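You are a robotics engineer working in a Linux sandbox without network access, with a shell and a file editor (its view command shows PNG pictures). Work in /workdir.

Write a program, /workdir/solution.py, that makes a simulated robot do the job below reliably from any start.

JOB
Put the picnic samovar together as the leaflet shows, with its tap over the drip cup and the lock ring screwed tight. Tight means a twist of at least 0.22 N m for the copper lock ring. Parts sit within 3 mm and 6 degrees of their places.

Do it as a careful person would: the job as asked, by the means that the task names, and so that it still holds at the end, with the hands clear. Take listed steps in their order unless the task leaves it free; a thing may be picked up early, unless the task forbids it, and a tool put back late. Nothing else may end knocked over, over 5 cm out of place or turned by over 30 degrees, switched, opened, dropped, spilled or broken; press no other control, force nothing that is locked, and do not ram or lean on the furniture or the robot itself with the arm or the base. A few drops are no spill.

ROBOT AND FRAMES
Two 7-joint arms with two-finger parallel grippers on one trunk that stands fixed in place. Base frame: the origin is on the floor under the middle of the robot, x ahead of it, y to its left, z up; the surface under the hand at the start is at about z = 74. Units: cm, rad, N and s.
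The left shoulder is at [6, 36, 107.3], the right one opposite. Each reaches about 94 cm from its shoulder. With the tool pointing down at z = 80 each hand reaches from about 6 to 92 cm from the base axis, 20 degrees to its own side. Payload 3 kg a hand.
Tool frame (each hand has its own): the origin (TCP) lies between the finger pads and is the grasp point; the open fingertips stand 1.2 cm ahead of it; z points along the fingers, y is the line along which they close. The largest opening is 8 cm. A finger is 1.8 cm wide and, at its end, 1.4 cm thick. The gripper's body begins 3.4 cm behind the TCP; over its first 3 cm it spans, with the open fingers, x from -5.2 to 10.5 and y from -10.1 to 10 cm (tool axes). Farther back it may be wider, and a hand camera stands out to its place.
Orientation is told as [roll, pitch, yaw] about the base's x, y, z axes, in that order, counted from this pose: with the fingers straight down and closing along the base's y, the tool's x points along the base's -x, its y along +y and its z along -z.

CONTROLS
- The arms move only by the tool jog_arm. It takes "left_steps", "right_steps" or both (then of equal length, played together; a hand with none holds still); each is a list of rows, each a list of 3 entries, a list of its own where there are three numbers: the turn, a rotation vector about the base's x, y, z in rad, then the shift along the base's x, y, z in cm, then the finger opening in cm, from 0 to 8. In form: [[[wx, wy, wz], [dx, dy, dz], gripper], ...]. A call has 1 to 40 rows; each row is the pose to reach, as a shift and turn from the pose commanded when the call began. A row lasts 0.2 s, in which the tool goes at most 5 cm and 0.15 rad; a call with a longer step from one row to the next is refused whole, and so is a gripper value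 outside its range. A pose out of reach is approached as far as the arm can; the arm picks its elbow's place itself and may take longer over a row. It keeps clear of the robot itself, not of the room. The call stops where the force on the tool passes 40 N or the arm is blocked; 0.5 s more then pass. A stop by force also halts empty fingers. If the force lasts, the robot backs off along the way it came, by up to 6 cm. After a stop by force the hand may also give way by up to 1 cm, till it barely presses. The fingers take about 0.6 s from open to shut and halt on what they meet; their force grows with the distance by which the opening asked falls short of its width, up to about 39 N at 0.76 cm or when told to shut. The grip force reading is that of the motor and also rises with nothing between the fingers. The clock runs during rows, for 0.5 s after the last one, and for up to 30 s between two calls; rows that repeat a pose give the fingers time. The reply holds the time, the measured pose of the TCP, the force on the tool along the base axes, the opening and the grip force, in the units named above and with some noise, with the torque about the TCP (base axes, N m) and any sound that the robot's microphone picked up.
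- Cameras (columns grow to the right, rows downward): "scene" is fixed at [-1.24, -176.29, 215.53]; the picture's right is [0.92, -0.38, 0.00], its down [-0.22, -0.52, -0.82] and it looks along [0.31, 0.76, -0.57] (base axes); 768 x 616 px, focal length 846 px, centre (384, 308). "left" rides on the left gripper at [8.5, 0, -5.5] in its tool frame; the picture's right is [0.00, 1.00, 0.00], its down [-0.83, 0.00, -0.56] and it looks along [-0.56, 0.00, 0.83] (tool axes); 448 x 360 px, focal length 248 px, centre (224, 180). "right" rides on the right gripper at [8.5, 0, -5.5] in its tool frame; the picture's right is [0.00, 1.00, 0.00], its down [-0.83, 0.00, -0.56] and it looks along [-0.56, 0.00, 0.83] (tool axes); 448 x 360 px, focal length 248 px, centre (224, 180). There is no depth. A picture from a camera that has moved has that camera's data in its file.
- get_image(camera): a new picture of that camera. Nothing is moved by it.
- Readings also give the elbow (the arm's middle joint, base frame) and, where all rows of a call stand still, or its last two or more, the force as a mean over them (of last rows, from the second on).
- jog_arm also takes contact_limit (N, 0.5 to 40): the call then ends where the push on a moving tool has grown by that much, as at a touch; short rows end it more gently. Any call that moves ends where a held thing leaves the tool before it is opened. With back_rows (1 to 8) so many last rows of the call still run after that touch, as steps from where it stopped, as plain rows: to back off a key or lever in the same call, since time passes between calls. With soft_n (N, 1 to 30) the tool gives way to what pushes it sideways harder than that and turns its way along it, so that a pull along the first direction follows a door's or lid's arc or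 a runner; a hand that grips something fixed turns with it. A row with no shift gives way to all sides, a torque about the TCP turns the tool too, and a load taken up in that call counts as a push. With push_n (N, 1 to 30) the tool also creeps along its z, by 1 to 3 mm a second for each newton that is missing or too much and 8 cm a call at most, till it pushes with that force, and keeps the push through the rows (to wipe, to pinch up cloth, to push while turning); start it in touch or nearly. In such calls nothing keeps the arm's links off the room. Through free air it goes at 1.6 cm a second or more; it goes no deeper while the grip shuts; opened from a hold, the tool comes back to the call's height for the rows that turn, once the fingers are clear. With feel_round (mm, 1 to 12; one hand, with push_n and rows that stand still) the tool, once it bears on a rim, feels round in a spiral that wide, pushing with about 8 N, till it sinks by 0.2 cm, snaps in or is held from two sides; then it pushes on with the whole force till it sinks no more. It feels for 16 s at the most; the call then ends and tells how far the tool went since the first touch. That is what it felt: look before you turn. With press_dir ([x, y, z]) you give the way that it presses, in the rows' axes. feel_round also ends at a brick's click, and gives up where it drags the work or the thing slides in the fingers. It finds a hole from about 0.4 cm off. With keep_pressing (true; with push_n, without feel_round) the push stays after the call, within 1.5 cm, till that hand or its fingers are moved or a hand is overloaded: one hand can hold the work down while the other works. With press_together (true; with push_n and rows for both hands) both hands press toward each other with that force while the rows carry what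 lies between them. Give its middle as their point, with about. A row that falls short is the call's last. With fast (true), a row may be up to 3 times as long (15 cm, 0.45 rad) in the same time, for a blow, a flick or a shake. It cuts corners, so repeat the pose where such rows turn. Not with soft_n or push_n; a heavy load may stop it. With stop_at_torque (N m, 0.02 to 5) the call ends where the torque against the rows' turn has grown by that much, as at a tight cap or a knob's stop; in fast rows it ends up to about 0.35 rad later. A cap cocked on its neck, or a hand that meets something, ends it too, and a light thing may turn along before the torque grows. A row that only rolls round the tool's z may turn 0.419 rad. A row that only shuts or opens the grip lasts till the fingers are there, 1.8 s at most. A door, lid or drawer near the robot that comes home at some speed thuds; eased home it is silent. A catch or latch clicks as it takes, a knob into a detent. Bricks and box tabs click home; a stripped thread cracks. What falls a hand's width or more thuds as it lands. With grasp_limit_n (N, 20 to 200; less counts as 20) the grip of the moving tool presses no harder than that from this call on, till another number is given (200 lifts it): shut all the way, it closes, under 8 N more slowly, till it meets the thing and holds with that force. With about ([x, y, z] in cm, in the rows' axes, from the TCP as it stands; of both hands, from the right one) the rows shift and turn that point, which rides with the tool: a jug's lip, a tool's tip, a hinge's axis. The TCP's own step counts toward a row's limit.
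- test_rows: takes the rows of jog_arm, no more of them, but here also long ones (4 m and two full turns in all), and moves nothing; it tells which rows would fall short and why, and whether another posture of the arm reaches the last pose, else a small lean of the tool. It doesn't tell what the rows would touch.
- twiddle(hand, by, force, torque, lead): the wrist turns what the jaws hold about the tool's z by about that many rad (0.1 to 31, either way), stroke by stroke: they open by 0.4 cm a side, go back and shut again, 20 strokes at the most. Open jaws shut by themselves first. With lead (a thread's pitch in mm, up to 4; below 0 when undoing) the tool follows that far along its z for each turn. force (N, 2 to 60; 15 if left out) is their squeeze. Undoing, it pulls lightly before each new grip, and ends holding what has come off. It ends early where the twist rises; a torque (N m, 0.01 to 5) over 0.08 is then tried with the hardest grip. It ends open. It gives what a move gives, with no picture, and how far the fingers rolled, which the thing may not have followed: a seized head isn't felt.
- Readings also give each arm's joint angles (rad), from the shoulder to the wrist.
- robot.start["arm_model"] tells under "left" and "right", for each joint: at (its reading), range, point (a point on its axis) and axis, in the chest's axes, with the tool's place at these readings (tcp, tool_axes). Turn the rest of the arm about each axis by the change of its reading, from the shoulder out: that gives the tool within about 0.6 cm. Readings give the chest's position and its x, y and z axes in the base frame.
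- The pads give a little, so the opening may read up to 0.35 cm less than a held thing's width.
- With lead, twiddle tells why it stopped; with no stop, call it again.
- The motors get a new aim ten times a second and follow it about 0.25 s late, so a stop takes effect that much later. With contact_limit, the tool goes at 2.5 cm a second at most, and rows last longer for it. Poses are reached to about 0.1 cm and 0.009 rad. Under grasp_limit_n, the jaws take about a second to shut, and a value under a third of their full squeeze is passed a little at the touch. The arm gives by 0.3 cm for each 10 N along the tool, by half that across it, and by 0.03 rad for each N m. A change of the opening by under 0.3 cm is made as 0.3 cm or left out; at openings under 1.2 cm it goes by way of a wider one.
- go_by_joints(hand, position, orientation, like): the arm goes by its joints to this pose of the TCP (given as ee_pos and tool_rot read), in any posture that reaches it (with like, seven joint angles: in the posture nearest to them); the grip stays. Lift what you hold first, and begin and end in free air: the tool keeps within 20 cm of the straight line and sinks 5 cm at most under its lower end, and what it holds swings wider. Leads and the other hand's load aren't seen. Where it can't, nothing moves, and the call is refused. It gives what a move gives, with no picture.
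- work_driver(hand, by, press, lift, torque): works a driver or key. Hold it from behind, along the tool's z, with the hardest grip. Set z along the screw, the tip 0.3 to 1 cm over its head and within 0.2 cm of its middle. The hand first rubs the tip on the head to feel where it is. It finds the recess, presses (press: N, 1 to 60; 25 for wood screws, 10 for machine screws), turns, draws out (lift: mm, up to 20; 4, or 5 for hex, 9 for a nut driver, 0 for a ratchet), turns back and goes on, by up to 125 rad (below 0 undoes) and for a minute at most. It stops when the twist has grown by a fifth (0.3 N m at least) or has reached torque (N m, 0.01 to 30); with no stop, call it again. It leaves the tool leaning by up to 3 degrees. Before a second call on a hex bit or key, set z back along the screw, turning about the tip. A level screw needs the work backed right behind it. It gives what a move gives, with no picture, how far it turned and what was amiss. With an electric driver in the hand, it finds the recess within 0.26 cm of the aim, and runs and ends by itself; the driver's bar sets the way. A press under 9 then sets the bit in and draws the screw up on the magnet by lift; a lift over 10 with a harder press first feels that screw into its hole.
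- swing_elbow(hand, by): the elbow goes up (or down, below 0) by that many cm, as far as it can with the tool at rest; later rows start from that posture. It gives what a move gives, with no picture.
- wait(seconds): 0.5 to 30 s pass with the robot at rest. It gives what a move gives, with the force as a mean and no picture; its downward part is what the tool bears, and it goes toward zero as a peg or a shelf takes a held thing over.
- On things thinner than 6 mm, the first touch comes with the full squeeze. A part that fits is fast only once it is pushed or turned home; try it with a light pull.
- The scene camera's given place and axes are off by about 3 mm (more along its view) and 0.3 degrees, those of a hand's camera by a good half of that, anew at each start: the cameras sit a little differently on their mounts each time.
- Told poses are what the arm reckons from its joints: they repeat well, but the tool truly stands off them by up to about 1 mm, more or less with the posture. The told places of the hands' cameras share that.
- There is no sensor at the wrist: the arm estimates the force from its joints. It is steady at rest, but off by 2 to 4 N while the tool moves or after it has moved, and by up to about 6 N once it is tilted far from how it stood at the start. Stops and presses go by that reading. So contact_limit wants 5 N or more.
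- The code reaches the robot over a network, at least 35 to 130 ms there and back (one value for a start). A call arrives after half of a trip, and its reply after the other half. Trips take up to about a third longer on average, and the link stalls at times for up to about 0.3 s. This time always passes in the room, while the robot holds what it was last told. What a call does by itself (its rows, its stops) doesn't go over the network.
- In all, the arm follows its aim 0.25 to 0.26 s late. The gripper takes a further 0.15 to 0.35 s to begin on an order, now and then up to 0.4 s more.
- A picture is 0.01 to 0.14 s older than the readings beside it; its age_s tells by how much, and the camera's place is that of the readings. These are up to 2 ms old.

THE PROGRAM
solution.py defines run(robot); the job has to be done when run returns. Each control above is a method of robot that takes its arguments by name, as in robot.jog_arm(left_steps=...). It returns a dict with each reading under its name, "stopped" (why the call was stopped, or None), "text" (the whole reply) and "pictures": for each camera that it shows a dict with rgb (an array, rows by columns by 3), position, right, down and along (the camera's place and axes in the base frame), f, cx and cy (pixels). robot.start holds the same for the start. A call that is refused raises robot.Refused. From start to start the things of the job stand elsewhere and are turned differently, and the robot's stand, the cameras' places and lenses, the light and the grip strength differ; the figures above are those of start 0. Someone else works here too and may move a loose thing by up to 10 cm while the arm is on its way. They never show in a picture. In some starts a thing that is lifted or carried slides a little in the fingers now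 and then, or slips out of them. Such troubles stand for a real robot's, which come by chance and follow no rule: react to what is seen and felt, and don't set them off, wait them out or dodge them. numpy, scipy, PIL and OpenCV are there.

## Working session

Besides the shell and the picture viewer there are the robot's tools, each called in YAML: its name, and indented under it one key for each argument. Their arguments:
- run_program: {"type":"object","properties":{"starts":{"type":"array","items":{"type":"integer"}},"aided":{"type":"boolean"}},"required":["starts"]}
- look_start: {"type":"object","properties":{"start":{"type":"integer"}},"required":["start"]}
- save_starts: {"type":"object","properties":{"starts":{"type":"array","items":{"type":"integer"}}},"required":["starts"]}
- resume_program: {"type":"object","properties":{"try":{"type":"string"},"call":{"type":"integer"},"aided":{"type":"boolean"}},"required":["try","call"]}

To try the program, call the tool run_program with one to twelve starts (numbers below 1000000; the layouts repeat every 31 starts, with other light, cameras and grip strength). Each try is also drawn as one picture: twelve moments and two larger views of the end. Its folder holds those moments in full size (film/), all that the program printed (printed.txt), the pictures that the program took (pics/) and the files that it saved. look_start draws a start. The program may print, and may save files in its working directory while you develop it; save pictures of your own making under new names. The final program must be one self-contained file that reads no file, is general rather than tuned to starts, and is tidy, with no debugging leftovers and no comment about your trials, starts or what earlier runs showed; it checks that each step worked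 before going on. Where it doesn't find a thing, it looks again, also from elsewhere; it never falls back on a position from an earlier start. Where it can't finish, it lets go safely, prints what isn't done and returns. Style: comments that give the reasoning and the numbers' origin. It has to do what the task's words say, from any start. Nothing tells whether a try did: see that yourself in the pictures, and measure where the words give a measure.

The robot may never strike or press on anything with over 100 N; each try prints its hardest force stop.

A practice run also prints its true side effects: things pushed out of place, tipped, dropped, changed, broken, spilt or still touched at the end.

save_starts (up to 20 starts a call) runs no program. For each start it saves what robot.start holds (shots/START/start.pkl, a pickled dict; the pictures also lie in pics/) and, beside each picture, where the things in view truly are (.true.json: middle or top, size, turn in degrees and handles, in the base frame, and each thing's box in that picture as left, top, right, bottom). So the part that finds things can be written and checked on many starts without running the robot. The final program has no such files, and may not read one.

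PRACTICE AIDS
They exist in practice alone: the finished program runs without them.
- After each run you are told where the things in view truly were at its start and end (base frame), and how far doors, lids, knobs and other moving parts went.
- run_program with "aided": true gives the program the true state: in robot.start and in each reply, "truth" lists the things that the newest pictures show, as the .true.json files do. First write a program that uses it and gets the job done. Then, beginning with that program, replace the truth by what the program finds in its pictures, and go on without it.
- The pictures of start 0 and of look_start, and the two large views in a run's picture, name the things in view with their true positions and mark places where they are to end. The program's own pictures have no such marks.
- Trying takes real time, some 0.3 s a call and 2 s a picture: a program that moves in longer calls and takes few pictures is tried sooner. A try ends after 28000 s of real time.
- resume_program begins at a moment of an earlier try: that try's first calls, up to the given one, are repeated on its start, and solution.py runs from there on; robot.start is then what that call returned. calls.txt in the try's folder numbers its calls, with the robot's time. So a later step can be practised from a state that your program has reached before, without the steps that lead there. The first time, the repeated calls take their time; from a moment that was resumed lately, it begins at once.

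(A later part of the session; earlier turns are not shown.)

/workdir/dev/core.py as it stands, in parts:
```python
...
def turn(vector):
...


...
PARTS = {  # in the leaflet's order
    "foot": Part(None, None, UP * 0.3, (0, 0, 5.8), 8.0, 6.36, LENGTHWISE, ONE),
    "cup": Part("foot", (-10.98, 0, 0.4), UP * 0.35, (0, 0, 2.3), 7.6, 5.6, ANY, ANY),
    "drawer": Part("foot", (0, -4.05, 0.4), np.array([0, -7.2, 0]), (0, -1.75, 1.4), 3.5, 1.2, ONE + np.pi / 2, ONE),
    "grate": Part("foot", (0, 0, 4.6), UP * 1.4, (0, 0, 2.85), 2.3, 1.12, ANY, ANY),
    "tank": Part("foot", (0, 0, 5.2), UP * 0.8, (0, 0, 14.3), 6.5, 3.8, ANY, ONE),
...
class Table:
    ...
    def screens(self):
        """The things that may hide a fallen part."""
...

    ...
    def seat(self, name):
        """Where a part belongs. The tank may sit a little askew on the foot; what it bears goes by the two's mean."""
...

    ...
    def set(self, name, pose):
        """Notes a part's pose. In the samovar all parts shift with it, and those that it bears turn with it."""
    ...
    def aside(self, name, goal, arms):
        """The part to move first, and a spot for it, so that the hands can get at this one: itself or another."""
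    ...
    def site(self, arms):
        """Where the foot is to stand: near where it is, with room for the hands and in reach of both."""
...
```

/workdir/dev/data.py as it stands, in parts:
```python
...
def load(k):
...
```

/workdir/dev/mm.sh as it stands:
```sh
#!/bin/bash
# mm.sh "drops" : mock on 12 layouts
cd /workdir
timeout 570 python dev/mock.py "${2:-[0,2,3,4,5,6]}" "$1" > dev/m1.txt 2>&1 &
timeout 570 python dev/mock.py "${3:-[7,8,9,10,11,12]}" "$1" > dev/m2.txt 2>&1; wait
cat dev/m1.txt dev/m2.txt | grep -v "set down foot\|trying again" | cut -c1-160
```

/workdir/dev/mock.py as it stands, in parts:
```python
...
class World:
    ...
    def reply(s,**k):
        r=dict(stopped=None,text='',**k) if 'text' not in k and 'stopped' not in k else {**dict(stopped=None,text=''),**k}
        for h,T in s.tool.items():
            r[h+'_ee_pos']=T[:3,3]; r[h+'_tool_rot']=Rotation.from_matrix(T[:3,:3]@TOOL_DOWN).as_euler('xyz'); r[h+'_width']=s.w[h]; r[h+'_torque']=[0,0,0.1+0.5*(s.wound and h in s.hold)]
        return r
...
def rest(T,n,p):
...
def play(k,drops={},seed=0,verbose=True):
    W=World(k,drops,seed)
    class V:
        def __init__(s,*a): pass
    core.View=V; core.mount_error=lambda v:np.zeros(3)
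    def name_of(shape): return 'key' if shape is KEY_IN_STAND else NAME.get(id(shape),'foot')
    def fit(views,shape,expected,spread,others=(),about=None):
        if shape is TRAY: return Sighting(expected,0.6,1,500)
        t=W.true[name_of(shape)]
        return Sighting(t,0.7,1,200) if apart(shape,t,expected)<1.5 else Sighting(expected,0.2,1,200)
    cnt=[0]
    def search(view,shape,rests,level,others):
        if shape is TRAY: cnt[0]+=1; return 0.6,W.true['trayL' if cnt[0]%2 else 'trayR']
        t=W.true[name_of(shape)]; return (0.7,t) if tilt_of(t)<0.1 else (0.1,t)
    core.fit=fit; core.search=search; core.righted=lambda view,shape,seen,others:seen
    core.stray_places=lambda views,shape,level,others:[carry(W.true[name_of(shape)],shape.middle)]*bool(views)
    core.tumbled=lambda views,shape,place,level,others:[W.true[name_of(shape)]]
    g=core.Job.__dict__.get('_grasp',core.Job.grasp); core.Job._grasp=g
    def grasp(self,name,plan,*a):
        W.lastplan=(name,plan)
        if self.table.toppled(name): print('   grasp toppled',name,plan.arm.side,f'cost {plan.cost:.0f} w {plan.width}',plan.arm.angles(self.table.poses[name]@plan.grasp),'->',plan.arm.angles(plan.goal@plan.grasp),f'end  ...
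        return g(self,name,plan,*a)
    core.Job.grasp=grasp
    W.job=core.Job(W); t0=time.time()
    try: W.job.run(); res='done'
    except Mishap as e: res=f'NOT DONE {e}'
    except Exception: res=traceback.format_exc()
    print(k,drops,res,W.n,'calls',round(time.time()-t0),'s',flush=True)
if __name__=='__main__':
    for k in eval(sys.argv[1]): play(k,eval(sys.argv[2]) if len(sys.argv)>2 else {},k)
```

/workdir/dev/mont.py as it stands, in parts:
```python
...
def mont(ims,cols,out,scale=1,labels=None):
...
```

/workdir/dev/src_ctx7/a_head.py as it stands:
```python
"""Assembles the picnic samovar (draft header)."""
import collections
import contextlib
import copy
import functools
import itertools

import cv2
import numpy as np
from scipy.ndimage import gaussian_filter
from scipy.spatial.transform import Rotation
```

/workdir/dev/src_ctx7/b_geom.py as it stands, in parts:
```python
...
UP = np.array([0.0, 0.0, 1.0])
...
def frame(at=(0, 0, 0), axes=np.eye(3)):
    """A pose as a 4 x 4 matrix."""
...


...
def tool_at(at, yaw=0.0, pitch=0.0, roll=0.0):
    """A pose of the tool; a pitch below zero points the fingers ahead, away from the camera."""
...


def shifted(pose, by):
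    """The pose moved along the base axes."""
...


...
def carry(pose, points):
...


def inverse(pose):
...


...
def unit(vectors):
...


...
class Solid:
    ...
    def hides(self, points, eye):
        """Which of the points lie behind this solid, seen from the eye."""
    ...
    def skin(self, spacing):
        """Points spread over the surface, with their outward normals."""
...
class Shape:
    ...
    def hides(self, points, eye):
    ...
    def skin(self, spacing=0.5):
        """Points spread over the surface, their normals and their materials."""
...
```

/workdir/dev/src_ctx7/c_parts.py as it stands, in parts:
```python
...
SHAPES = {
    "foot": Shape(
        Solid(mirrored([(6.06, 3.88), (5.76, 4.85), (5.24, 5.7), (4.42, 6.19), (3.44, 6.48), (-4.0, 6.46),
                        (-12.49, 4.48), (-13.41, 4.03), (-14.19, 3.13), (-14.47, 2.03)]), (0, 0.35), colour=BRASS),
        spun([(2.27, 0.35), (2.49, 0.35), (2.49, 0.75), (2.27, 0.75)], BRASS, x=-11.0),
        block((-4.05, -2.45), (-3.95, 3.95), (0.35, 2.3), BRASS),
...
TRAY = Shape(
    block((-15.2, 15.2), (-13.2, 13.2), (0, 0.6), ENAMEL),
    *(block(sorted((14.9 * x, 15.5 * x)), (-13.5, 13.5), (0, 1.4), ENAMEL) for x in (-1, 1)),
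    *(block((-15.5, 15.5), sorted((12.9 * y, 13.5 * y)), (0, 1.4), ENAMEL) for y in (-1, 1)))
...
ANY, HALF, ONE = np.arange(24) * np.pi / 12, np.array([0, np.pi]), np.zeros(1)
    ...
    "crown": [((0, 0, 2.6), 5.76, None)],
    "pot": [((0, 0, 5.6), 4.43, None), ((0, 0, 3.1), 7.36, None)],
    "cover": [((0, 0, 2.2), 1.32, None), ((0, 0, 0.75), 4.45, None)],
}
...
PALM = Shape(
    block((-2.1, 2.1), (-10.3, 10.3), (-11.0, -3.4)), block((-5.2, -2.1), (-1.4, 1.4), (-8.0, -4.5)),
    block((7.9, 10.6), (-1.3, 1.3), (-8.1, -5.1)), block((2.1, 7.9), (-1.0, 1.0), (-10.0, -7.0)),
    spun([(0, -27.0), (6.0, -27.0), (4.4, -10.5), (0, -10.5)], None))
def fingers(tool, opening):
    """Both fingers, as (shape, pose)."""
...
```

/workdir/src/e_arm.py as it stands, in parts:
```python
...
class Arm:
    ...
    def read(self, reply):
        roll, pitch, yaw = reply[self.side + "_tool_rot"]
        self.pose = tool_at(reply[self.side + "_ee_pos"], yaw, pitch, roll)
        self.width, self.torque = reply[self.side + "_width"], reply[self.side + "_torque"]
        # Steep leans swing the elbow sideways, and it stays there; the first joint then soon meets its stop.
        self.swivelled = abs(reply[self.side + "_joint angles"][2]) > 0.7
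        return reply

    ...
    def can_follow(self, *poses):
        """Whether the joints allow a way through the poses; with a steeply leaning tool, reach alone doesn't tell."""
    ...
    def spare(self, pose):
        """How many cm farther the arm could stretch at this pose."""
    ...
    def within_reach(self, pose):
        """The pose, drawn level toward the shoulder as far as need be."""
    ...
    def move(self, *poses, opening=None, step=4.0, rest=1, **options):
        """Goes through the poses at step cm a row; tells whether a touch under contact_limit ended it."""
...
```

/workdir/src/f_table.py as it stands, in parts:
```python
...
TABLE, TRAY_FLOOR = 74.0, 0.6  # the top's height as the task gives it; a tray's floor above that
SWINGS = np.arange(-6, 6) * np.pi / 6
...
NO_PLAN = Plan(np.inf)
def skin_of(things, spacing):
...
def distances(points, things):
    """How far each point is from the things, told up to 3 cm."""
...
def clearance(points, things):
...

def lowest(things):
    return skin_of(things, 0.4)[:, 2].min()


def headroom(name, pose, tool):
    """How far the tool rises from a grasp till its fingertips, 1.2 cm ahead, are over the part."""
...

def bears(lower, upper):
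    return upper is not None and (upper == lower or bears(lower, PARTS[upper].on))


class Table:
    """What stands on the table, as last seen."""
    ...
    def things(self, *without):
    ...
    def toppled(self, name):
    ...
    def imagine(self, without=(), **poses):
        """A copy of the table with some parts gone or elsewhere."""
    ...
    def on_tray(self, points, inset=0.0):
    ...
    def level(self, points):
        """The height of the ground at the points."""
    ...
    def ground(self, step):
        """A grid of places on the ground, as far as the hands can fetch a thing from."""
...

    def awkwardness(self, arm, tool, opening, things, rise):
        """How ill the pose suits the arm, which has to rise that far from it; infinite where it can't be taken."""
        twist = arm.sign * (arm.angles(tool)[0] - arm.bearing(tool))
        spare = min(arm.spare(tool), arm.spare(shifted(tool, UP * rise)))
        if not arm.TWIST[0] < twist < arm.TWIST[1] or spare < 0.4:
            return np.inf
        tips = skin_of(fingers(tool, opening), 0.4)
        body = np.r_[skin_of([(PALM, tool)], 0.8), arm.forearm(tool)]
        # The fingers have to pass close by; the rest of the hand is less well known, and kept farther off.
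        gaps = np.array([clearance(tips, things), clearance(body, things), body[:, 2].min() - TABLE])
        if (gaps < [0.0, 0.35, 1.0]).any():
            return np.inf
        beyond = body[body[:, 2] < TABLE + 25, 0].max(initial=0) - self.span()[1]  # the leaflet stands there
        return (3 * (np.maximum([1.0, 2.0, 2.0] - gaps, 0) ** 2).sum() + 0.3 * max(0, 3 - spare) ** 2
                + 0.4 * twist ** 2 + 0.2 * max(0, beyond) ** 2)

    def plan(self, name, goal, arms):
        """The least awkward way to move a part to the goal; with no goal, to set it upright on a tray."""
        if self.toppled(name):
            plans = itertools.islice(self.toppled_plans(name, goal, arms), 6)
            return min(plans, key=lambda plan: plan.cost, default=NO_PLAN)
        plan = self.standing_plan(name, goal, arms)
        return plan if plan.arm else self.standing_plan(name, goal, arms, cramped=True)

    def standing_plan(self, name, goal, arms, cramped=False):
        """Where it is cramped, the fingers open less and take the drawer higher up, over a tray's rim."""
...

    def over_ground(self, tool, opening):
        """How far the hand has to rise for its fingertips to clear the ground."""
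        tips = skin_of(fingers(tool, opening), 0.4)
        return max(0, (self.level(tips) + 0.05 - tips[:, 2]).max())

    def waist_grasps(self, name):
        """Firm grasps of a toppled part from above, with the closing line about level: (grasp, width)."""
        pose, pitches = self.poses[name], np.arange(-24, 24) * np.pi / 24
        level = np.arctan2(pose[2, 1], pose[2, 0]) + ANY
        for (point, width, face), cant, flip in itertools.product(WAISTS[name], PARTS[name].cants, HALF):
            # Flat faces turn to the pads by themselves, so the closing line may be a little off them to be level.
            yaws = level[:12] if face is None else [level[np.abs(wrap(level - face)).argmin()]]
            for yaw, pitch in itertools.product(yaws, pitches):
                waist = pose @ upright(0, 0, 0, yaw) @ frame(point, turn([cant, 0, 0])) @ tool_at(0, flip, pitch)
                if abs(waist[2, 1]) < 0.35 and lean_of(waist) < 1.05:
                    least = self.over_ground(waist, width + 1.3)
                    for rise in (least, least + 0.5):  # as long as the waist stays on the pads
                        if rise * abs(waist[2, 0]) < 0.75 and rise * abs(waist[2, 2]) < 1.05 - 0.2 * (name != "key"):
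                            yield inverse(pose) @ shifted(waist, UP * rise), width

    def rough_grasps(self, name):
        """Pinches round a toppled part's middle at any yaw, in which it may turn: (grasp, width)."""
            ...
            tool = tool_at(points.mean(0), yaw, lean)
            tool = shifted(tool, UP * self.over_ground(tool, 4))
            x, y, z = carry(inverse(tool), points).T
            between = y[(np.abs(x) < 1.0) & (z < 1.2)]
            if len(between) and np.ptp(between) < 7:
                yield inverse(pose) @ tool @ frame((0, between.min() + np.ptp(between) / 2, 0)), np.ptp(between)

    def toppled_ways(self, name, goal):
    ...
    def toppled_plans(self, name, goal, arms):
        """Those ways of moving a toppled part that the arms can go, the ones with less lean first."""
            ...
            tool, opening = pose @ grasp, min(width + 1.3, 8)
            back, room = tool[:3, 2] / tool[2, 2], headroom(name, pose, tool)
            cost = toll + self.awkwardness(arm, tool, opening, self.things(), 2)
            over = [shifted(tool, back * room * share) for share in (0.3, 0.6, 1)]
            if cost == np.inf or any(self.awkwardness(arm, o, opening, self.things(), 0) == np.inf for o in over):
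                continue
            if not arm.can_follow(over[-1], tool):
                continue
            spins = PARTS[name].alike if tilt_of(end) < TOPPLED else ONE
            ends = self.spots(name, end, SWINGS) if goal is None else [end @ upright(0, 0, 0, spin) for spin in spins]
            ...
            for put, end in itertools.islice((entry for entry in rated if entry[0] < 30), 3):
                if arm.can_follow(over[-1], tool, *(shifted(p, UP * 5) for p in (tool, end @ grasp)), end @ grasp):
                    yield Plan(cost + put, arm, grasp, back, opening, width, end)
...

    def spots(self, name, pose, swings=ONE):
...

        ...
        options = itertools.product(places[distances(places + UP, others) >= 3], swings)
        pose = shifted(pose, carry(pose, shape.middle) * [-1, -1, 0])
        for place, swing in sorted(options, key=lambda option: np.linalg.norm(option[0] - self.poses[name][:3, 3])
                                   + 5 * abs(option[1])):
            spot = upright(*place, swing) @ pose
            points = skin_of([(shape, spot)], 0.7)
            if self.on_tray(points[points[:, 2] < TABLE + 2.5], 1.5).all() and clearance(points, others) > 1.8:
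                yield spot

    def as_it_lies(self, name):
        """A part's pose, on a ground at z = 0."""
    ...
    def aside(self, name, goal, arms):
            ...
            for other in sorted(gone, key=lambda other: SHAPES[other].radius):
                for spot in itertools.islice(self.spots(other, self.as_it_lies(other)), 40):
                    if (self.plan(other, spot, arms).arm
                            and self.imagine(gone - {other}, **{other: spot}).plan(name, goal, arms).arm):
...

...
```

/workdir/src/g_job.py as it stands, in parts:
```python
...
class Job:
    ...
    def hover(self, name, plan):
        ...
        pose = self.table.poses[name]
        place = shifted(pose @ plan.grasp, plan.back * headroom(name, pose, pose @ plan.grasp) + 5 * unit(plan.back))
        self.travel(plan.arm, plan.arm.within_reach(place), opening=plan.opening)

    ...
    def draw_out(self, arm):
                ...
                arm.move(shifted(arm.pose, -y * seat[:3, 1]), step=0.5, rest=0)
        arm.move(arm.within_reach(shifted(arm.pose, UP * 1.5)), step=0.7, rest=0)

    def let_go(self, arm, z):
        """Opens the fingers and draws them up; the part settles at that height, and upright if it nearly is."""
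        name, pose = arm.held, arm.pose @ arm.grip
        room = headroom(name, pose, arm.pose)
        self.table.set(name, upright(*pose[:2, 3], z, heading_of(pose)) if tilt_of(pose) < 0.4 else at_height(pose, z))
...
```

```bash
cd /workdir; cat > dev/ed.py <<'EOF'
def sub(path, old, new):
    s=open(path).read(); assert s.count(old)==1, (path, old, s.count(old))
    open(path,'w').write(s.replace(old,new))
A,B,D,E,F,G,C='src/a_head.py','src/b_geom.py','src/d_sight.py','src/e_arm.py','src/f_table.py','src/g_job.py','src/c_parts.py'
EOF
python - <<'EOF'
import sys; sys.path.append('dev')
from ed import *
sub(E,"the first joint then soon meets its stop.","the shoulder then soon meets a stop.")
# 3 overhang
sub(F,'''def lowest(things):''','''def overhung(movers, things, margin=0.0):
    """Whether the things, grown by a margin, keep the movers from going straight up."""
    points = np.concatenate([np.zeros((0, 3))] + [carry(pose, shape.skin()[0] + margin * shape.skin()[1])
                                                  for shape, pose in things if shape is not TRAY])
    for shape, pose in movers:
        back, middle = inverse(pose), carry(pose, shape.middle)
        near = points[np.linalg.norm((points - middle)[:, :2], axis=1) < shape.radius]
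        if shape.hides(carry(back, near), carry(back, middle - 1e4 * UP)).any():  # as seen from far below
            return True
    return False


def lowest(things):''')
sub(F,'''        if (gaps < [0.0, 0.35, 1.0]).any():
            return np.inf
''','''        if (gaps < [0.0, 0.35, 1.0]).any() or rise and overhung([(PALM, tool), *fingers(tool, opening)], things):
            return np.inf
''')
sub(F,'''def bears(lower, upper):''','''def hovering(name, pose, tool, back):
    """The tool's pose 5 cm before it gets round a part."""
    return shifted(tool, back * headroom(name, pose, tool) + 5 * unit(back))


def bears(lower, upper):''')
sub(G,'''        place = shifted(pose @ plan.grasp, plan.back * headroom(name, pose, pose @ plan.grasp) + 5 * unit(plan.back))
''','''        place = hovering(name, pose, pose @ plan.grasp, plan.back)
''')
sub(F,'''            back, room = tool[:3, 2] / tool[2, 2], headroom(name, pose, tool)
            cost = toll + self.awkwardness(arm, tool, opening, self.things(), 2)
            over = [shifted(tool, back * room * share) for share in (0.3, 0.6, 1)]
            if cost == np.inf or any(self.awkwardness(arm, o, opening, self.things(), 0) == np.inf for o in over):
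                continue
            if not arm.can_follow(over[-1], tool):
                continue
''','''            cost, back = toll + self.awkwardness(arm, tool, opening, self.things(), 0), tool[:3, 2] / tool[2, 2]
            if cost == np.inf or arm.spare(shifted(tool, UP * 2)) < 0.4:
                continue
            over = arm.within_reach(hovering(name, pose, tool, back))
            approach = [(tool + share * (over - tool), share == 1) for share in (0.2, 0.4, 0.6, 1)]
            if any(self.awkwardness(arm, at, opening, self.things(), top) == np.inf for at, top in approach):
                continue
            if not arm.can_follow(over, tool):
                continue
''')
sub(F,"if arm.can_follow(over[-1], tool, *(","if arm.can_follow(over, tool, *(")
sub(F,'''    def awkwardness(self''','''    def way_out(self, arm):
        """The least level shift after which a hand that has just raised its load can go straight up."""
        others = self.things(arm.held)
        points = skin_of(arm.things(), 0.5)
        for length, angle in [(0, 0), *itertools.product(np.arange(1, 9), SWINGS)]:
            slide = length * np.array([np.cos(angle), np.sin(angle), 0])
            if (not overhung([(shape, shifted(pose, slide)) for shape, pose in arm.things()], others, 0.4)
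                    and all(clearance(points + slide * (k + 1) / length, others) > 0 for k in range(length))):
                return slide
        return np.zeros(3)

    def awkwardness(self''')
sub(G,'''        arm.move(arm.within_reach(shifted(arm.pose, UP * 1.5)), step=0.7, rest=0)
''','''        arm.move(arm.within_reach(shifted(arm.pose, UP * 1.5)), step=0.7, rest=0)
        if (slide := self.table.way_out(arm)).any():  # from under a handle, say; nor is it to be put back there
            arm.move(arm.within_reach(shifted(arm.pose, slide)), step=0.7, rest=0)
            home, tool, opening = arm.source
            arm.source = shifted(home, slide), shifted(tool, slide), opening
''')
# 4 rise
sub(F,'''    def over_ground(self, tool, opening):
        """How far the hand has to rise for its fingertips to clear the ground."""
        tips = skin_of(fingers(tool, opening), 0.4)
        return max(0, (self.level(tips) + 0.05 - tips[:, 2]).max())
''','''    def rises(self, tool, openings, things):
        """Rises of the hand, from the least on, with which its fingertips clear the ground and the things."""
        tips = np.concatenate([skin_of(fingers(tool, opening), 0.4) for opening in openings])
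        tips = tips[carry(inverse(tool), tips)[:, 2] > -0.6]
        rises = max(0, (self.level(tips) + 0.05 - tips[:, 2]).max()) + np.arange(8) * 0.2
        gaps = distances(np.concatenate([tips + UP * rise for rise in rises]), things)
        return rises[gaps.reshape(len(rises), -1).min(1) > 0]
''')
sub(F,'''                    least = self.over_ground(waist, width + 1.3)
                    for rise in (least, least + 0.5):  # as long as the waist stays on the pads
                        if rise''','''                    for rise in self.rises(waist, (width + 0.5, width + 1.3), self.things())[:4:3]:
                        # The waist has to stay on the pads.
                        if rise''')
sub(F,'''            tool = shifted(tool, UP * self.over_ground(tool, 4))
            x, y, z = carry(inverse(tool), points).T
            between = y[(np.abs(x) < 1.0) & (z < 1.2)]
            if len(between) and np.ptp(between) < 7:
                yield inverse(pose) @ tool @ frame((0, between.min() + np.ptp(between) / 2, 0)), np.ptp(between)
''','''            for rise in self.rises(tool, (1, 4), self.things(name))[:1]:
                x, y, z = carry(inverse(shifted(tool, UP * rise)), points).T
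                between = y[(np.abs(x) < 1.0) & (z < 1.2)]
                if (z[np.abs(x) < 1.0] < 0.9).any() and (width := np.ptp(between)) < 7:
                    yield inverse(pose) @ shifted(tool, UP * rise) @ frame((0, between.min() + width / 2, 0)), width
''')
sub(C,'"pot": [((0, 0, 5.6), 4.43, None)','"pot": [((0, 0, 5.9), 4.43, None)')
sub(C,'"cover": [((0, 0, 2.2), 1.32, None)','"cover": [((0, 0, 2.4), 1.32, None)')
# 5 self relocation
sub(F,'''        if self.toppled(name):
            plans = itertools.islice(self.toppled_plans(name, goal, arms), 6)
            return min(plans, key=lambda plan: plan.cost, default=NO_PLAN)
        plan = self.standing_plan(name, goal, arms)
        return plan if plan.arm else self.standing_plan(name, goal, arms, cramped=True)
''','''        if not self.toppled(name):
            for cramped in (False, True):
                if (plan := self.standing_plan(name, goal, arms, cramped)).arm:
                    return plan
            if not self.on_tray(goal[None, :3, 3])[0]:  # a seat wants the usual grasp; a tray takes any
                return NO_PLAN
        plans = itertools.islice(self.toppled_plans(name, goal, arms), 6)
        return min(plans, key=lambda plan: plan.cost, default=NO_PLAN)
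''')
sub(F,'''        if self.toppled(name):
            spots = itertools.islice(self.spots(name, self.as_it_lies(name), SWINGS[::2]), 0, 400, 5)
            handy = (spot for spot in spots if any(self.imagine(**{name: spot}).toppled_plans(name, goal, arms)))
            for spot in itertools.islice(handy, 5):
''','''        if self.toppled(name) or name not in ("foot", "key"):  # these two can't stand on a tray
            spots = itertools.islice(self.spots(name, self.as_it_lies(name), SWINGS[::2]), 0, 400, 5)
            handy = (spot for spot in spots if self.imagine(**{name: spot}).plan(name, goal, arms, tries=1).arm)
            for spot in itertools.islice(handy, 5):
''')
sub(F,"    def plan(self, name, goal, arms):","    def plan(self, name, goal, arms, tries=6):")
sub(F,"itertools.islice(self.toppled_plans(name, goal, arms), 6)","itertools.islice(self.toppled_plans(name, goal, arms), tries)")
sub(F,'''                for spot in itertools.islice(self.spots(other, self.as_it_lies(other)), 40):
''','''                swings = ONE if SHAPES[other].round else SWINGS
                for spot in itertools.islice(self.spots(other, self.as_it_lies(other), swings), 60):
''')
sub(F,'''            if self.on_tray(points[points[:, 2] < TABLE + 2.5], 1.5).all() and clearance(points, others) > 1.8:
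                yield spot
''','''            if (self.on_tray(points[points[:, 2] < TABLE + 2.5], 1.5).all() and clearance(points, others) > room
                    and not overhung([(shape, spot)], others, room)):
                yield spot
''')
sub(F,'''        pose = shifted(pose, carry(pose, shape.middle) * [-1, -1, 0])
''','''        pose = shifted(pose, carry(pose, shape.middle) * [-1, -1, 0])
        room = 0.9 if name == "tank" else 1.8  # which is taken by its chimney, over its own middle
''')
EOF
sh dev/build.sh; python - <<'EOF'
import sys; sys.path.append('/workdir/dev')
from ed import *
sub('dev/mock.py',"r[h+'_width']=s.w[h];","r[h+'_width']=s.w[h]; r[h+'_joint angles']=[0]*7;")
EOF
sh dev/mm.sh "{}"
```

```text
0 {} Traceback (most recent call last):
  File "/workdir/dev/mock.py", line 93, in play
    try: W.job.run(); res='done'
         ~~~~~~~~~^^
  File "/workdir/dev/core.py", line 1961, in run
    self.persist(name, functools.partial(self.assemble, name))
    ~~~~~~~~~~~~^^^^^^^^^^^^^^^^^^^^^^^^^^^^^^^^^^^^^^^^^^^^^^
  File "/workdir/dev/core.py", line 1952, in persist
    return step()
  File "/workdir/dev/core.py", line 1833, in assemble
    plan = self.take(name, table.seat(name))
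  File "/workdir/dev/core.py", line 1621, in take
    seen = self.recognise(name, plan.arm.look())
  File "/workdir/dev/core.py", line 1577, in recognise
    table.poses[name] = at_height(righted(view, SHAPES[name], seen, others, 50).pose, pose[2, 3])
                                  ~~~~~~~^^^^^^^^^^^^^^^^^^^^^^^^^^^^^^^^^^^^^^
TypeError: play.<locals>.<lambda>() takes 4 positional arguments but 5 were given
 78 calls 23 s
2 {} Traceback (most recent call last):
  File "/workdir/dev/mock.py", line 93, in play
    try: W.job.run(); res='done'
         ~~~~~~~~~^^
  File "/workdir/dev/core.py", line 1961, in run
    self.persist(name, functools.partial(self.assemble, name))
    ~~~~~~~~~~~~^^^^^^^^^^^^^^^^^^^^^^^^^^^^^^^^^^^^^^^^^^^^^^
  File "/workdir/dev/core.py", line 1952, in persist
    return step()
  File "/workdir/dev/core.py", line 1833, in assemble
    plan = self.take(name, table.seat(name))
  File "/workdir/dev/core.py", line 1621, in take
    seen = self.recognise(name, plan.arm.look())
  File "/workdir/dev/core.py", line 1577, in recognise
    table.poses[name] = at_height(righted(view, SHAPES[name], seen, others, 50).pose, pose[2, 3])
                                  ~~~~~~~^^^^^^^^^^^^^^^^^^^^^^^^^^^^^^^^^^^^^^
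TypeError: play.<locals>.<lambda>() takes 4 positional arguments but 5 were given
 76 calls 26 s
3 {} Traceback (most recent call last):
  File "/workdir/dev/mock.py", line 93, in play
    try: W.job.run(); res='done'
         ~~~~~~~~~^^
  File "/workdir/dev/core.py", line 1961, in run
    self.persist(name, functools.partial(self.assemble, name))
    ~~~~~~~~~~~~^^^^^^^^^^^^^^^^^^^^^^^^^^^^^^^^^^^^^^^^^^^^^^
  File "/workdir/dev/core.py", line 1952, in persist
    return step()
  File "/workdir/dev/core.py", line 1833, in assemble
    plan = self.take(name, table.seat(name))
  File "/workdir/dev/core.py", line 1621, in take
    seen = self.recognise(name, plan.arm.look())
  File "/workdir/dev/core.py", line 1577, in recognise
    table.poses[name] = at_height(righted(view, SHAPES[name], seen, others, 50).pose, pose[2, 3])
                                  ~~~~~~~^^^^^^^^^^^^^^^^^^^^^^^^^^^^^^^^^^^^^^
TypeError: play.<locals>.<lambda>() takes 4 positional arguments but 5 were given
 77 calls 21 s
4 {} Traceback (most recent call last):
  File "/workdir/dev/mock.py", line 93, in play
    try: W.job.run(); res='done'
         ~~~~~~~~~^^
  File "/workdir/dev/core.py", line 1961, in run
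    self.persist(name, functools.partial(self.assemble, name))
    ~~~~~~~~~~~~^^^^^^^^^^^^^^^^^^^^^^^^^^^^^^^^^^^^^^^^^^^^^^
  File "/workdir/dev/core.py", line 1952, in persist
    return step()
  File "/workdir/dev/core.py", line 1833, in assemble
    plan = self.take(name, table.seat(name))
  File "/workdir/dev/core.py", line 1621, in take
    seen = self.recognise(name, plan.arm.look())
  File "/workdir/dev/core.py", line 1577, in recognise
    table.poses[name] = at_height(righted(view, SHAPES[name], seen, others, 50).pose, pose[2, 3])
                                  ~~~~~~~^^^^^^^^^^^^^^^^^^^^^^^^^^^^^^^^^^^^^^
TypeError: play.<locals>.<lambda>() takes 4 positional arguments but 5 were given
 77 calls 30 s
5 {} Traceback (most recent call last):
  File "/workdir/dev/mock.py", line 93, in play
    try: W.job.run(); res='done'
         ~~~~~~~~~^^
  File "/workdir/dev/core.py", line 1961, in run
    self.persist(name, functools.partial(self.assemble, name))
    ~~~~~~~~~~~~^^^^^^^^^^^^^^^^^^^^^^^^^^^^^^^^^^^^^^^^^^^^^^
  File "/workdir/dev/core.py", line 1952, in persist
    return step()
  File "/workdir/dev/core.py", line 1833, in assemble
    plan = self.take(name, table.seat(name))
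  File "/workdir/dev/core.py", line 1621, in take
    seen = self.recognise(name, plan.arm.look())
  File "/workdir/dev/core.py", line 1577, in recognise
    table.poses[name] = at_height(righted(view, SHAPES[name], seen, others, 50).pose, pose[2, 3])
                                  ~~~~~~~^^^^^^^^^^^^^^^^^^^^^^^^^^^^^^^^^^^^^^
TypeError: play.<locals>.<lambda>() takes 4 positional arguments but 5 were given
 60 calls 20 s
6 {} Traceback (most recent call last):
  File "/workdir/dev/mock.py", line 93, in play
    try: W.job.run(); res='done'
         ~~~~~~~~~^^
  File "/workdir/dev/core.py", line 1961, in run
    self.persist(name, functools.partial(self.assemble, name))
    ~~~~~~~~~~~~^^^^^^^^^^^^^^^^^^^^^^^^^^^^^^^^^^^^^^^^^^^^^^
  File "/workdir/dev/core.py", line 1952, in persist
    return step()
  File "/workdir/dev/core.py", line 1833, in assemble
    plan = self.take(name, table.seat(name))
  File "/workdir/dev/core.py", line 1621, in take
    seen = self.recognise(name, plan.arm.look())
  File "/workdir/dev/core.py", line 1577, in recognise
    table.poses[name] = at_height(righted(view, SHAPES[name], seen, others, 50).pose, pose[2, 3])
                                  ~~~~~~~^^^^^^^^^^^^^^^^^^^^^^^^^^^^^^^^^^^^^^
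TypeError: play.<locals>.<lambda>() takes 4 positional arguments but 5 were given
 77 calls 19 s
7 {} Traceback (most recent call last):
  File "/workdir/dev/mock.py", line 93, in play
    try: W.job.run(); res='done'
         ~~~~~~~~~^^
  File "/workdir/dev/core.py", line 1961, in run
    self.persist(name, functools.partial(self.assemble, name))
    ~~~~~~~~~~~~^^^^^^^^^^^^^^^^^^^^^^^^^^^^^^^^^^^^^^^^^^^^^^
  File "/workdir/dev/core.py", line 1952, in persist
    return step()
  File "/workdir/dev/core.py", line 1833, in assemble
    plan = self.take(name, table.seat(name))
  File "/workdir/dev/core.py", line 1621, in take
    seen = self.recognise(name, plan.arm.look())
  File "/workdir/dev/core.py", line 1577, in recognise
    table.poses[name] = at_height(righted(view, SHAPES[name], seen, others, 50).pose, pose[2, 3])
                                  ~~~~~~~^^^^^^^^^^^^^^^^^^^^^^^^^^^^^^^^^^^^^^
TypeError: play.<locals>.<lambda>() takes 4 positional arguments but 5 were given
 72 calls 19 s
8 {} Traceback (most recent call last):
  File "/workdir/dev/mock.py", line 93, in play
    try: W.job.run(); res='done'
         ~~~~~~~~~^^
  File "/workdir/dev/core.py", line 1961, in run
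    self.persist(name, functools.partial(self.assemble, name))
    ~~~~~~~~~~~~^^^^^^^^^^^^^^^^^^^^^^^^^^^^^^^^^^^^^^^^^^^^^^
  File "/workdir/dev/core.py", line 1952, in persist
    return step()
  File "/workdir/dev/core.py", line 1833, in assemble
    plan = self.take(name, table.seat(name))
  File "/workdir/dev/core.py", line 1621, in take
    seen = self.recognise(name, plan.arm.look())
  File "/workdir/dev/core.py", line 1577, in recognise
    table.poses[name] = at_height(righted(view, SHAPES[name], seen, others, 50).pose, pose[2, 3])
                                  ~~~~~~~^^^^^^^^^^^^^^^^^^^^^^^^^^^^^^^^^^^^^^
TypeError: play.<locals>.<lambda>() takes 4 positional arguments but 5 were given
 72 calls 18 s
9 {} Traceback (most recent call last):
  File "/workdir/dev/mock.py", line 93, in play
    try: W.job.run(); res='done'
         ~~~~~~~~~^^
  File "/workdir/dev/core.py", line 1961, in run
    self.persist(name, functools.partial(self.assemble, name))
    ~~~~~~~~~~~~^^^^^^^^^^^^^^^^^^^^^^^^^^^^^^^^^^^^^^^^^^^^^^
  File "/workdir/dev/core.py", line 1952, in persist
    return step()
  File "/workdir/dev/core.py", line 1833, in assemble
    plan = self.take(name, table.seat(name))
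  File "/workdir/dev/core.py", line 1621, in take
    seen = self.recognise(name, plan.arm.look())
  File "/workdir/dev/core.py", line 1577, in recognise
    table.poses[name] = at_height(righted(view, SHAPES[name], seen, others, 50).pose, pose[2, 3])
                                  ~~~~~~~^^^^^^^^^^^^^^^^^^^^^^^^^^^^^^^^^^^^^^
TypeError: play.<locals>.<lambda>() takes 4 positional arguments but 5 were given
 76 calls 21 s
10 {} Traceback (most recent call last):
  File "/workdir/dev/mock.py", line 93, in play
    try: W.job.run(); res='done'
         ~~~~~~~~~^^
  File "/workdir/dev/core.py", line 1961, in run
    self.persist(name, functools.partial(self.assemble, name))
    ~~~~~~~~~~~~^^^^^^^^^^^^^^^^^^^^^^^^^^^^^^^^^^^^^^^^^^^^^^
  File "/workdir/dev/core.py", line 1952, in persist
    return step()
  File "/workdir/dev/core.py", line 1833, in assemble
    plan = self.take(name, table.seat(name))
  File "/workdir/dev/core.py", line 1621, in take
    seen = self.recognise(name, plan.arm.look())
  File "/workdir/dev/core.py", line 1577, in recognise
    table.poses[name] = at_height(righted(view, SHAPES[name], seen, others, 50).pose, pose[2, 3])
                                  ~~~~~~~^^^^^^^^^^^^^^^^^^^^^^^^^^^^^^^^^^^^^^
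TypeError: play.<locals>.<lambda>() takes 4 positional arguments but 5 were given
 72 calls 121 s
11 {} Traceback (most recent call last):
  File "/workdir/dev/mock.py", line 93, in play
    try: W.job.run(); res='done'
         ~~~~~~~~~^^
  File "/workdir/dev/core.py", line 1961, in run
    self.persist(name, functools.partial(self.assemble, name))
    ~~~~~~~~~~~~^^^^^^^^^^^^^^^^^^^^^^^^^^^^^^^^^^^^^^^^^^^^^^
  File "/workdir/dev/core.py", line 1952, in persist
    return step()
  File "/workdir/dev/core.py", line 1833, in assemble
    plan = self.take(name, table.seat(name))
  File "/workdir/dev/core.py", line 1621, in take
    seen = self.recognise(name, plan.arm.look())
  File "/workdir/dev/core.py", line 1577, in recognise
    table.poses[name] = at_height(righted(view, SHAPES[name], seen, others, 50).pose, pose[2, 3])
                                  ~~~~~~~^^^^^^^^^^^^^^^^^^^^^^^^^^^^^^^^^^^^^^
TypeError: play.<locals>.<lambda>() takes 4 positional arguments but 5 were given
 77 calls 33 s
12 {} Traceback (most recent call last):
  File "/workdir/dev/mock.py", line 93, in play
    try: W.job.run(); res='done'
         ~~~~~~~~~^^
  File "/workdir/dev/core.py", line 1961, in run
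    self.persist(name, functools.partial(self.assemble, name))
    ~~~~~~~~~~~~^^^^^^^^^^^^^^^^^^^^^^^^^^^^^^^^^^^^^^^^^^^^^^
  File "/workdir/dev/core.py", line 1952, in persist
    return step()
  File "/workdir/dev/core.py", line 1833, in assemble
    plan = self.take(name, table.seat(name))
  File "/workdir/dev/core.py", line 1621, in take
    seen = self.recognise(name, plan.arm.look())
  File "/workdir/dev/core.py", line 1577, in recognise
    table.poses[name] = at_height(righted(view, SHAPES[name], seen, others, 50).pose, pose[2, 3])
                                  ~~~~~~~^^^^^^^^^^^^^^^^^^^^^^^^^^^^^^^^^^^^^^
TypeError: play.<locals>.<lambda>() takes 4 positional arguments but 5 were given
 77 calls 28 s
```

```bash
cd /workdir; python - <<'EOF'
import sys; sys.path.append('/workdir/dev')
from ed import *
sub('dev/mock.py',"lambda view,shape,seen,others:seen","lambda view,shape,seen,*a:seen")
sub('dev/mock.py',"res=traceback.format_exc()","res=traceback.format_exc()[-330:]")
sub('dev/mock.py',"    core.Job.grasp=grasp\n","""    core.Job.grasp=grasp
    wo=core.Table.__dict__.get('_wo',core.Table.way_out); core.Table._wo=wo
    def way_out(self,arm):
        r=wo(self,arm)
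        if r.any(): print('   slide',arm.held,r)
        return r
    core.Table.way_out=way_out
""")
EOF
sh dev/mm.sh "{}"
```

```text
0 {} done 241 calls 34 s
2 {} done 240 calls 37 s
3 {} done 239 calls 31 s
4 {} done 237 calls 39 s
5 {} done 216 calls 29 s
6 {} done 231 calls 27 s
7 {} done 238 calls 28 s
8 {} done 236 calls 28 s
9 {} done 239 calls 31 s
10 {} done 236 calls 127 s
11 {} done 240 calls 41 s
12 {} done 237 calls 35 s
```

```bash
cd /workdir; sh dev/mm.sh "dict(drawer=0.0,grate=1.57,key=1.57,pot=1.57,cover=1.57)" "[0,2,3]" "[7,8,9]"
```

```text
   DROP drawer [ 75.5  -13.43  74.  ] tilt 0.0
   set down drawer tilt 0.0 -> 0.0
   DROP grate [66.66 11.79 76.22] tilt 2.33
   grasp toppled grate left cost 28 w 5.2 [-1.76 -0.5  -0.  ] -> [-1.76  0.85  0.  ] end tilt 0.98
   set down grate tilt 0.98 -> 0.0
   DROP key [72.06  9.5  75.05] tilt 1.73
   grasp toppled key left cost 6 w 2.46 [-1.69 -0.16 -0.03] -> [-1.69 -0.16 -0.03] end tilt 1.73
   slide key [-1. -0.  0.]
   set down key tilt 1.73 -> 1.73
   grasp toppled key left cost 10 w 2.46 [ 1.08  0.55 -0.03] -> [-0.49 -1.14  0.44] end tilt 0.00
   DROP pot [ 79.1  -15.49  79.1 ] tilt 2.16
neither hand can take the pot where it lies; giving up
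0 {'drawer': 0.0, 'grate': 1.57, 'key': 1.57, 'pot': 1.57, 'cover': 1.57} NOT DONE neither hand can take the pot where it lies 495 calls 335 s
   DROP drawer [ 64.26 -29.85  74.6 ] tilt 0.0
   DROP grate [73.79 21.19 76.84] tilt 2.33
   grasp toppled grate left cost 29 w 5.2 [ 0.06 -0.5  -0.  ] -> [-1.51  0.85 -0.  ] end tilt 0.98
   set down grate tilt 0.98 -> 0.0
   DROP key [61.89 11.04 75.06] tilt 1.73
   grasp toppled key left cost 15 w 4.183638004993469 [-1.31  0.    0.  ] -> [-1.31  0.    0.  ] end tilt 1.73
   set down key tilt 1.73 -> 1.73
   grasp toppled key left cost 10 w 2.46 [-0.54  0.55 -0.03] -> [-0.46 -1.14  0.44] end tilt 0.00
   DROP pot [ 70.58 -29.81  76.33] tilt 0.98
   grasp toppled pot right cost 4 w 4.43 [-0.46 -0.46  0.  ] -> [-0.46  0.52 -0.  ] end tilt 0.00
   set down pot tilt 0.0 -> 0.0
   DROP cover [ 66.27 -31.31  76.88] tilt 2.29
   grasp toppled cover right cost 34 w 4.45 [ 3.2  -0.46 -0.  ] -> [ 3.2   0.85 -0.  ] end tilt 0.98
   set down cover tilt 0.98 -> 0.0
2 {'drawer': 0.0, 'grate': 1.57, 'key': 1.57, 'pot': 1.57, 'cover': 1.57} done 519 calls 55 s
   DROP drawer [ 65.97 -16.12  74.  ] tilt 0.0
   DROP grate [70.84 20.3  76.83] tilt 2.33
   grasp toppled grate left cost 17 w 4.119670771256686 [ 1.05  0.   -0.  ] -> [0. 0. 0.] end tilt 2.33
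   set down grate tilt 2.33 -> 2.33
   grasp toppled grate left cost 33 w 5.2 [-1.22  0.76  0.26] -> [-0.8 -0.6  0. ] end tilt 0.97
   set down grate tilt 0.97 -> 0.0
   DROP key [63.61 25.61 75.66] tilt 1.73
   grasp toppled key left cost 12 w 2.46 [1.43 0.55 0.03] -> [ 0.13 -1.14 -0.44] end tilt 0.00
   DROP pot [ 70.99 -27.12  76.33] tilt 0.98
   grasp toppled pot right cost 5 w 4.43 [-1.38  0.46 -0.  ] -> [-1.38 -0.52  0.  ] end tilt 0.00
   set down pot tilt 0.0 -> 0.0
   DROP cover [ 67.84 -32.66  76.88] tilt 2.29
   grasp toppled cover right cost 30 w 4.45 [ 0.18  0.72 -0.  ] -> [ 0.18 -0.45  0.  ] end tilt 1.12
   set down cover tilt 1.12 -> 0.0
3 {'drawer': 0.0, 'grate': 1.57, 'key': 1.57, 'pot': 1.57, 'cover': 1.57} done 521 calls 58 s
   DROP drawer [ 68.37 -25.49  74.6 ] tilt 0.0
   DROP grate [76.58 27.99 76.83] tilt 2.33
   grasp toppled grate left cost 10 w 5.2 [ 0.52 -0.16  0.  ] -> [ 0.52 -0.16  0.  ] end tilt 2.33
   set down grate tilt 2.33 -> 2.33
   grasp toppled grate left cost 41 w 5.2 [ 0.63  0.38 -0.2 ] -> [ 0.67 -0.6  -0.  ] end tilt 1.36
   set down grate tilt 1.36 -> 2.33
   grasp toppled grate left cost 48 w 5.2 [-2.96  0.01 -0.19] -> [-2.95  1.   -0.  ] end tilt 1.36
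   set down grate tilt 1.36 -> 0.0
   DROP key [70.07 13.57 75.06] tilt 1.73
neither hand can take the key where it lies; giving up
7 {'drawer': 0.0, 'grate': 1.57, 'key': 1.57, 'pot': 1.57, 'cover': 1.57} NOT DONE neither hand can take the key where it lies 340 calls 83 s
   DROP drawer [ 67.04 -17.52  74.6 ] tilt 0.0
   DROP grate [66.89 30.02 76.84] tilt 2.34
   grasp toppled grate left cost 33 w 5.2 [-3.3  -0.24  0.  ] -> [-1.73  1.   -0.  ] end tilt 1.09
   set down grate tilt 1.09 -> 0.0
   DROP key [58.72 20.88 75.06] tilt 1.73
   grasp toppled key left cost 10 w 2.46 [0.47 0.55 0.03] -> [ 0.31 -1.14 -0.44] end tilt 0.00
   DROP pot [ 70.86 -17.64  79.72] tilt 2.17
neither hand can take the pot where it lies; giving up
8 {'drawer': 0.0, 'grate': 1.57, 'key': 1.57, 'pot': 1.57, 'cover': 1.57} NOT DONE neither hand can take the pot where it lies 452 calls 457 s
```

```bash
cd /workdir; cat > dev/tcover.py <<'EOF'
"coverage of the planner over plausible drop poses"
from mock import *
import core
def scene(k,name):
    W=World(k,{}); job=core.Job(W); T=job.table; tr=W.true
    T.trays=[tr['trayL'],tr['trayR']]; T.stands=[tr['key']]; T.poses={n:tr[n] for n in PARTS}
    f=f'dev/site{k}.npy'
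    try: site=np.load(f)
    except OSError: site=T.site(job.arms); np.save(f,site)
    for n in PARTS:
        if n==name: break
        T.poses[n]=site if n=='foot' else T.seat(n); T.seated.append(n)
    return job,T
def drop(T,name,rng,tilt):
    src,dst=T.poses[name][:3,3].copy(),T.seat(name)[:3,3]; del T.poses[name]
    for _ in range(500):
        at=src+unit(dst-src)*rng.uniform(2,20)+np.r_[rng.normal(size=2)*3,0]
        p=frame(at,turn(UP*rng.uniform(0,7))@turn([tilt,0,0])@turn(UP*rng.uniform(0,7)))
        p=rest(T,name,p); pts=skin_of([(SHAPES[name],p)],0.5)
        if clearance(pts,[t for t in T.screens() if t[0] is not TRAY])>0.05 and len(set(T.on_tray(pts,-0.05))|set(T.on_tray(pts,0.65)))==1 and 57<pts[:,0].min() and pts[:,0].max()<90: 
            if clearance(pts,T.things())<0 and not T.on_tray(pts).any(): p=shifted(p,UP*0.35)
            if clearance(pts+UP*0.4,T.things())>0: break
    T.poses[name]=p
if __name__=='__main__':
    name,tilt=sys.argv[1],float(sys.argv[2]); res=[]
    for seed in eval(sys.argv[3]):
        k=[0,2,3,4,5,6,7,8,9,11,12,13][seed%12]; job,T=scene(k,name); drop(T,name,np.random.default_rng(seed),tilt); t0=time.time()
        goal=T.seat(name) if name=='key' or not T.toppled(name) else None
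        p=T.plan(name,goal,job.arms)
        if p.arm: r='P'
        else:
            try: r='A:'+T.aside(name,goal,job.arms)[0]
            except Mishap: r='FAIL'
        res.append(r)
        if r=='FAIL': print(seed,k,r,'rel foot',(inverse(T.poses['foot'])@T.poses[name])[:3,3],T.poses[name][:3,3],'axis',T.poses[name][:3,2],round(time.time()-t0),'s',flush=True)
    print(name,tilt,collections.Counter(res))
EOF
(timeout 560 python dev/tcover.py key 1.57 "range(0,24)" > dev/m1.txt 2>&1 &  timeout 560 python dev/tcover.py key 1.57 "range(24,48)" > dev/m2.txt 2>&1; wait); cat dev/m1.txt dev/m2.txt
```

```text
0 0 FAIL rel foot [-10.85   7.84   1.4 ] [65.43  9.37 75.4 ] axis [ 0.11 -0.98 -0.16] 10 s
1 2 FAIL rel foot [-9.19  6.29  1.41] [66.74  7.62 75.41] axis [ 0.97 -0.18 -0.16] 13 s
4 5 FAIL rel foot [-10.51   7.55   1.41] [65.74  6.47 75.41] axis [ 0.57 -0.81 -0.16] 11 s
5 6 FAIL rel foot [-11.36   4.35   1.41] [63.41 -1.05 75.41] axis [ 0.9   0.4  -0.16] 13 s
10 12 FAIL rel foot [-8.72 -4.81  1.41] [65.   -3.06 75.41] axis [ 0.77 -0.62 -0.16] 13 s
11 13 FAIL rel foot [-6.02  0.59  1.41] [65.56 -4.68 75.41] axis [-0.51 -0.84 -0.16] 9 s
15 4 FAIL rel foot [-7.43  2.94  1.41] [66.92  2.56 75.41] axis [ 0.34 -0.93 -0.16] 9 s
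22 12 FAIL rel foot [-5.47  7.3   1.41] [70.89  8.   75.41] axis [-0.61 -0.77 -0.16] 12 s
key 1.57 Counter({'A:key': 10, 'FAIL': 8, 'P': 6})
33 11 FAIL rel foot [-7.71  2.72  1.41] [66.36  4.8  75.41] axis [ 0.87  0.46 -0.16] 10 s
34 12 FAIL rel foot [-8.96  3.88  1.41] [66.72  5.45 75.41] axis [-0.89  0.43 -0.16] 8 s
37 2 FAIL rel foot [-9.31  5.65  1.41] [66.53  7.   75.41] axis [ 0.6  -0.79 -0.16] 10 s
38 3 FAIL rel foot [-11.37   6.9    1.41] [66.55  9.88 75.41] axis [ 0.33 -0.93 -0.16] 11 s
44 9 FAIL rel foot [-8.86 -3.11  1.41] [66.05 -0.4  75.41] axis [-0.99 -0.04 -0.16] 7 s
47 13 FAIL rel foot [-6.7  -3.98  1.41] [63.79 -8.95 75.41] axis [ 0.61 -0.78 -0.16] 11 s
key 1.57 Counter({'A:key': 10, 'P': 8, 'FAIL': 6})
```

```bash
cd /workdir; cat > dev/t.py <<'EOF'
from tcover import *
name='key'
for seed in [0,1,4,5,10,11,15,22]:
    k=[0,2,3,4,5,6,7,8,9,11,12,13][seed%12]; job,T=scene(k,name); drop(T,name,np.random.default_rng(seed),1.57)
    pose=T.poses[name]; points=skin_of([(SHAPES[name],pose)],0.3); C=collections.Counter()
    for yaw,lean in itertools.product(ANY,(0,-0.3,0.3,-0.6,0.6,-0.8,-1.0,-1.15)):
        tool=tool_at(points.mean(0),yaw,lean)
        r=T.rises(tool,(1,4),T.things(name))
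        if not len(r): C['norise']+=1; continue
        tool=shifted(tool,UP*r[0]); x,y,z=carry(inverse(tool),points).T
        between=y[(np.abs(x)<1.0)&(z<1.2)]
        if not (z[np.abs(x)<1]<0.9).any(): C['high']+=1; continue
        w=np.ptp(between); tool=tool@frame((0,between.min()+w/2,0)); op=w+1.3; th=T.things()
        tips=clearance(skin_of(fingers(tool,op),0.4),th); body=clearance(skin_of([(PALM,tool)],0.8),th); low=lowest([(PALM,tool)])-TABLE
        if tips<0: C['tips']+=1; continue
        if body<0.35: C['palm']+=1; continue
        if low<1: C['low']+=1; continue
        for arm in job.arms:
            if T.awkwardness(arm,tool,op,th,0)==np.inf: C['arm']+=1; continue
            back=tool[:3,2]/tool[2,2]; over=arm.within_reach(hovering(name,pose,tool,back))
            a=[T.awkwardness(arm,tool+s*(over-tool),op,th,s==1)==np.inf for s in (0.2,0.4,0.6,1)]
            C['app' if any(a[:3]) else 'top' if a[3] else f'OK{lean}']+=1
    print(seed,(inverse(T.poses['foot'])@pose)[:2,3],dict(C))
EOF
python dev/t.py
```

```text
0 [-10.85   7.84] {'norise': 97, 'palm': 71, 'tips': 19, 'top': 1, 'arm': 6, 'OK0.6': 1, 'app': 1, 'OK-0.3': 1}
1 [-9.19  6.29] {'palm': 97, 'tips': 47, 'norise': 46, 'top': 1, 'arm': 2, 'app': 1}
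4 [-10.51   7.55] {'norise': 74, 'tips': 36, 'palm': 78, 'top': 1, 'arm': 5, 'app': 1, 'OK-0.3': 1}
5 [-11.36   4.35] {'norise': 90, 'palm': 68, 'tips': 33, 'arm': 1, 'OK0.6': 1}
10 [-8.72 -4.81] {'palm': 55, 'tips': 71, 'low': 9, 'norise': 55, 'high': 2}
11 [-6.02  0.59] {'norise': 152, 'tips': 16, 'palm': 24}
15 [-7.43  2.94] {'palm': 26, 'tips': 9, 'norise': 157}
22 [-5.47  7.3 ] {'palm': 14, 'tips': 99, 'norise': 78, 'high': 1}
```

```bash
cd /workdir; cat >> dev/tcover.py <<'EOF'
def topview(T,name,extra=(),s=9):
    im=np.full((40*s,70*s,3),60,np.uint8)
    P=[(skin_of([t],0.12),(255,40,40) if t[0] is SHAPES[name] else (90,200,255) if any(t is e for e in extra) else None) for t in [*T.things(),*extra]]
    for pts,c in sorted(P,key=lambda e:e[1] is not None):
        pts=pts[np.argsort(pts[:,2])]; u=((35-pts[:,1])*s).astype(int); v=((93-pts[:,0])*s).astype(int); ok=(u>=0)&(u<70*s)&(v>=0)&(v<40*s)
        im[v[ok],u[ok]]=c if c else cv2.applyColorMap(np.uint8(np.clip(np.sqrt(np.clip(pts[ok,2]-74,0,30))*55,0,255))[:,None],cv2.COLORMAP_VIRIDIS)[:,0,::-1]
    return im
EOF
cat > dev/t2.py <<'EOF'
from tcover import *
name='key'; ims=[]
for seed in [0,1,4,5,10,22]:
    k=[0,2,3,4,5,6,7,8,9,11,12,13][seed%12]; job,T=scene(k,name); drop(T,name,np.random.default_rng(seed),1.57); ims.append(topview(T,name))
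mont(ims,2,'dev/a.png')
EOF
python dev/t2.py
```

```text
Traceback (most recent call last):
  File "/workdir/dev/t2.py", line 4, in <module>
    k=[0,2,3,4,5,6,7,8,9,11,12,13][seed%12]; job,T=scene(k,name); drop(T,name,np.random.default_rng(seed),1.57); ims.append(topview(T,name))
                                                                                                                            ~~~~~~~^^^^^^^^
  File "/workdir/dev/tcover.py", line 42, in topview
    im[v[ok],u[ok]]=c if c else cv2.applyColorMap(np.uint8(np.clip(np.sqrt(np.clip(pts[ok,2]-74,0,30))*55,0,255))[:,None],cv2.COLORMAP_VIRIDIS)[:,0,::-1]
                                ~~~~~~~~~~~~~~~~~~~~~~~~~~~~~~~~~~~~~~~~~~~~~~~~~~~~~~~~~~~~~~~~~~~~~~~~~~~~~~~~~~~~~~~~~~~~~~~~~~~~~~~~~~~~~~~^^^^^^^^^^
TypeError: 'NoneType' object is not subscriptable
```

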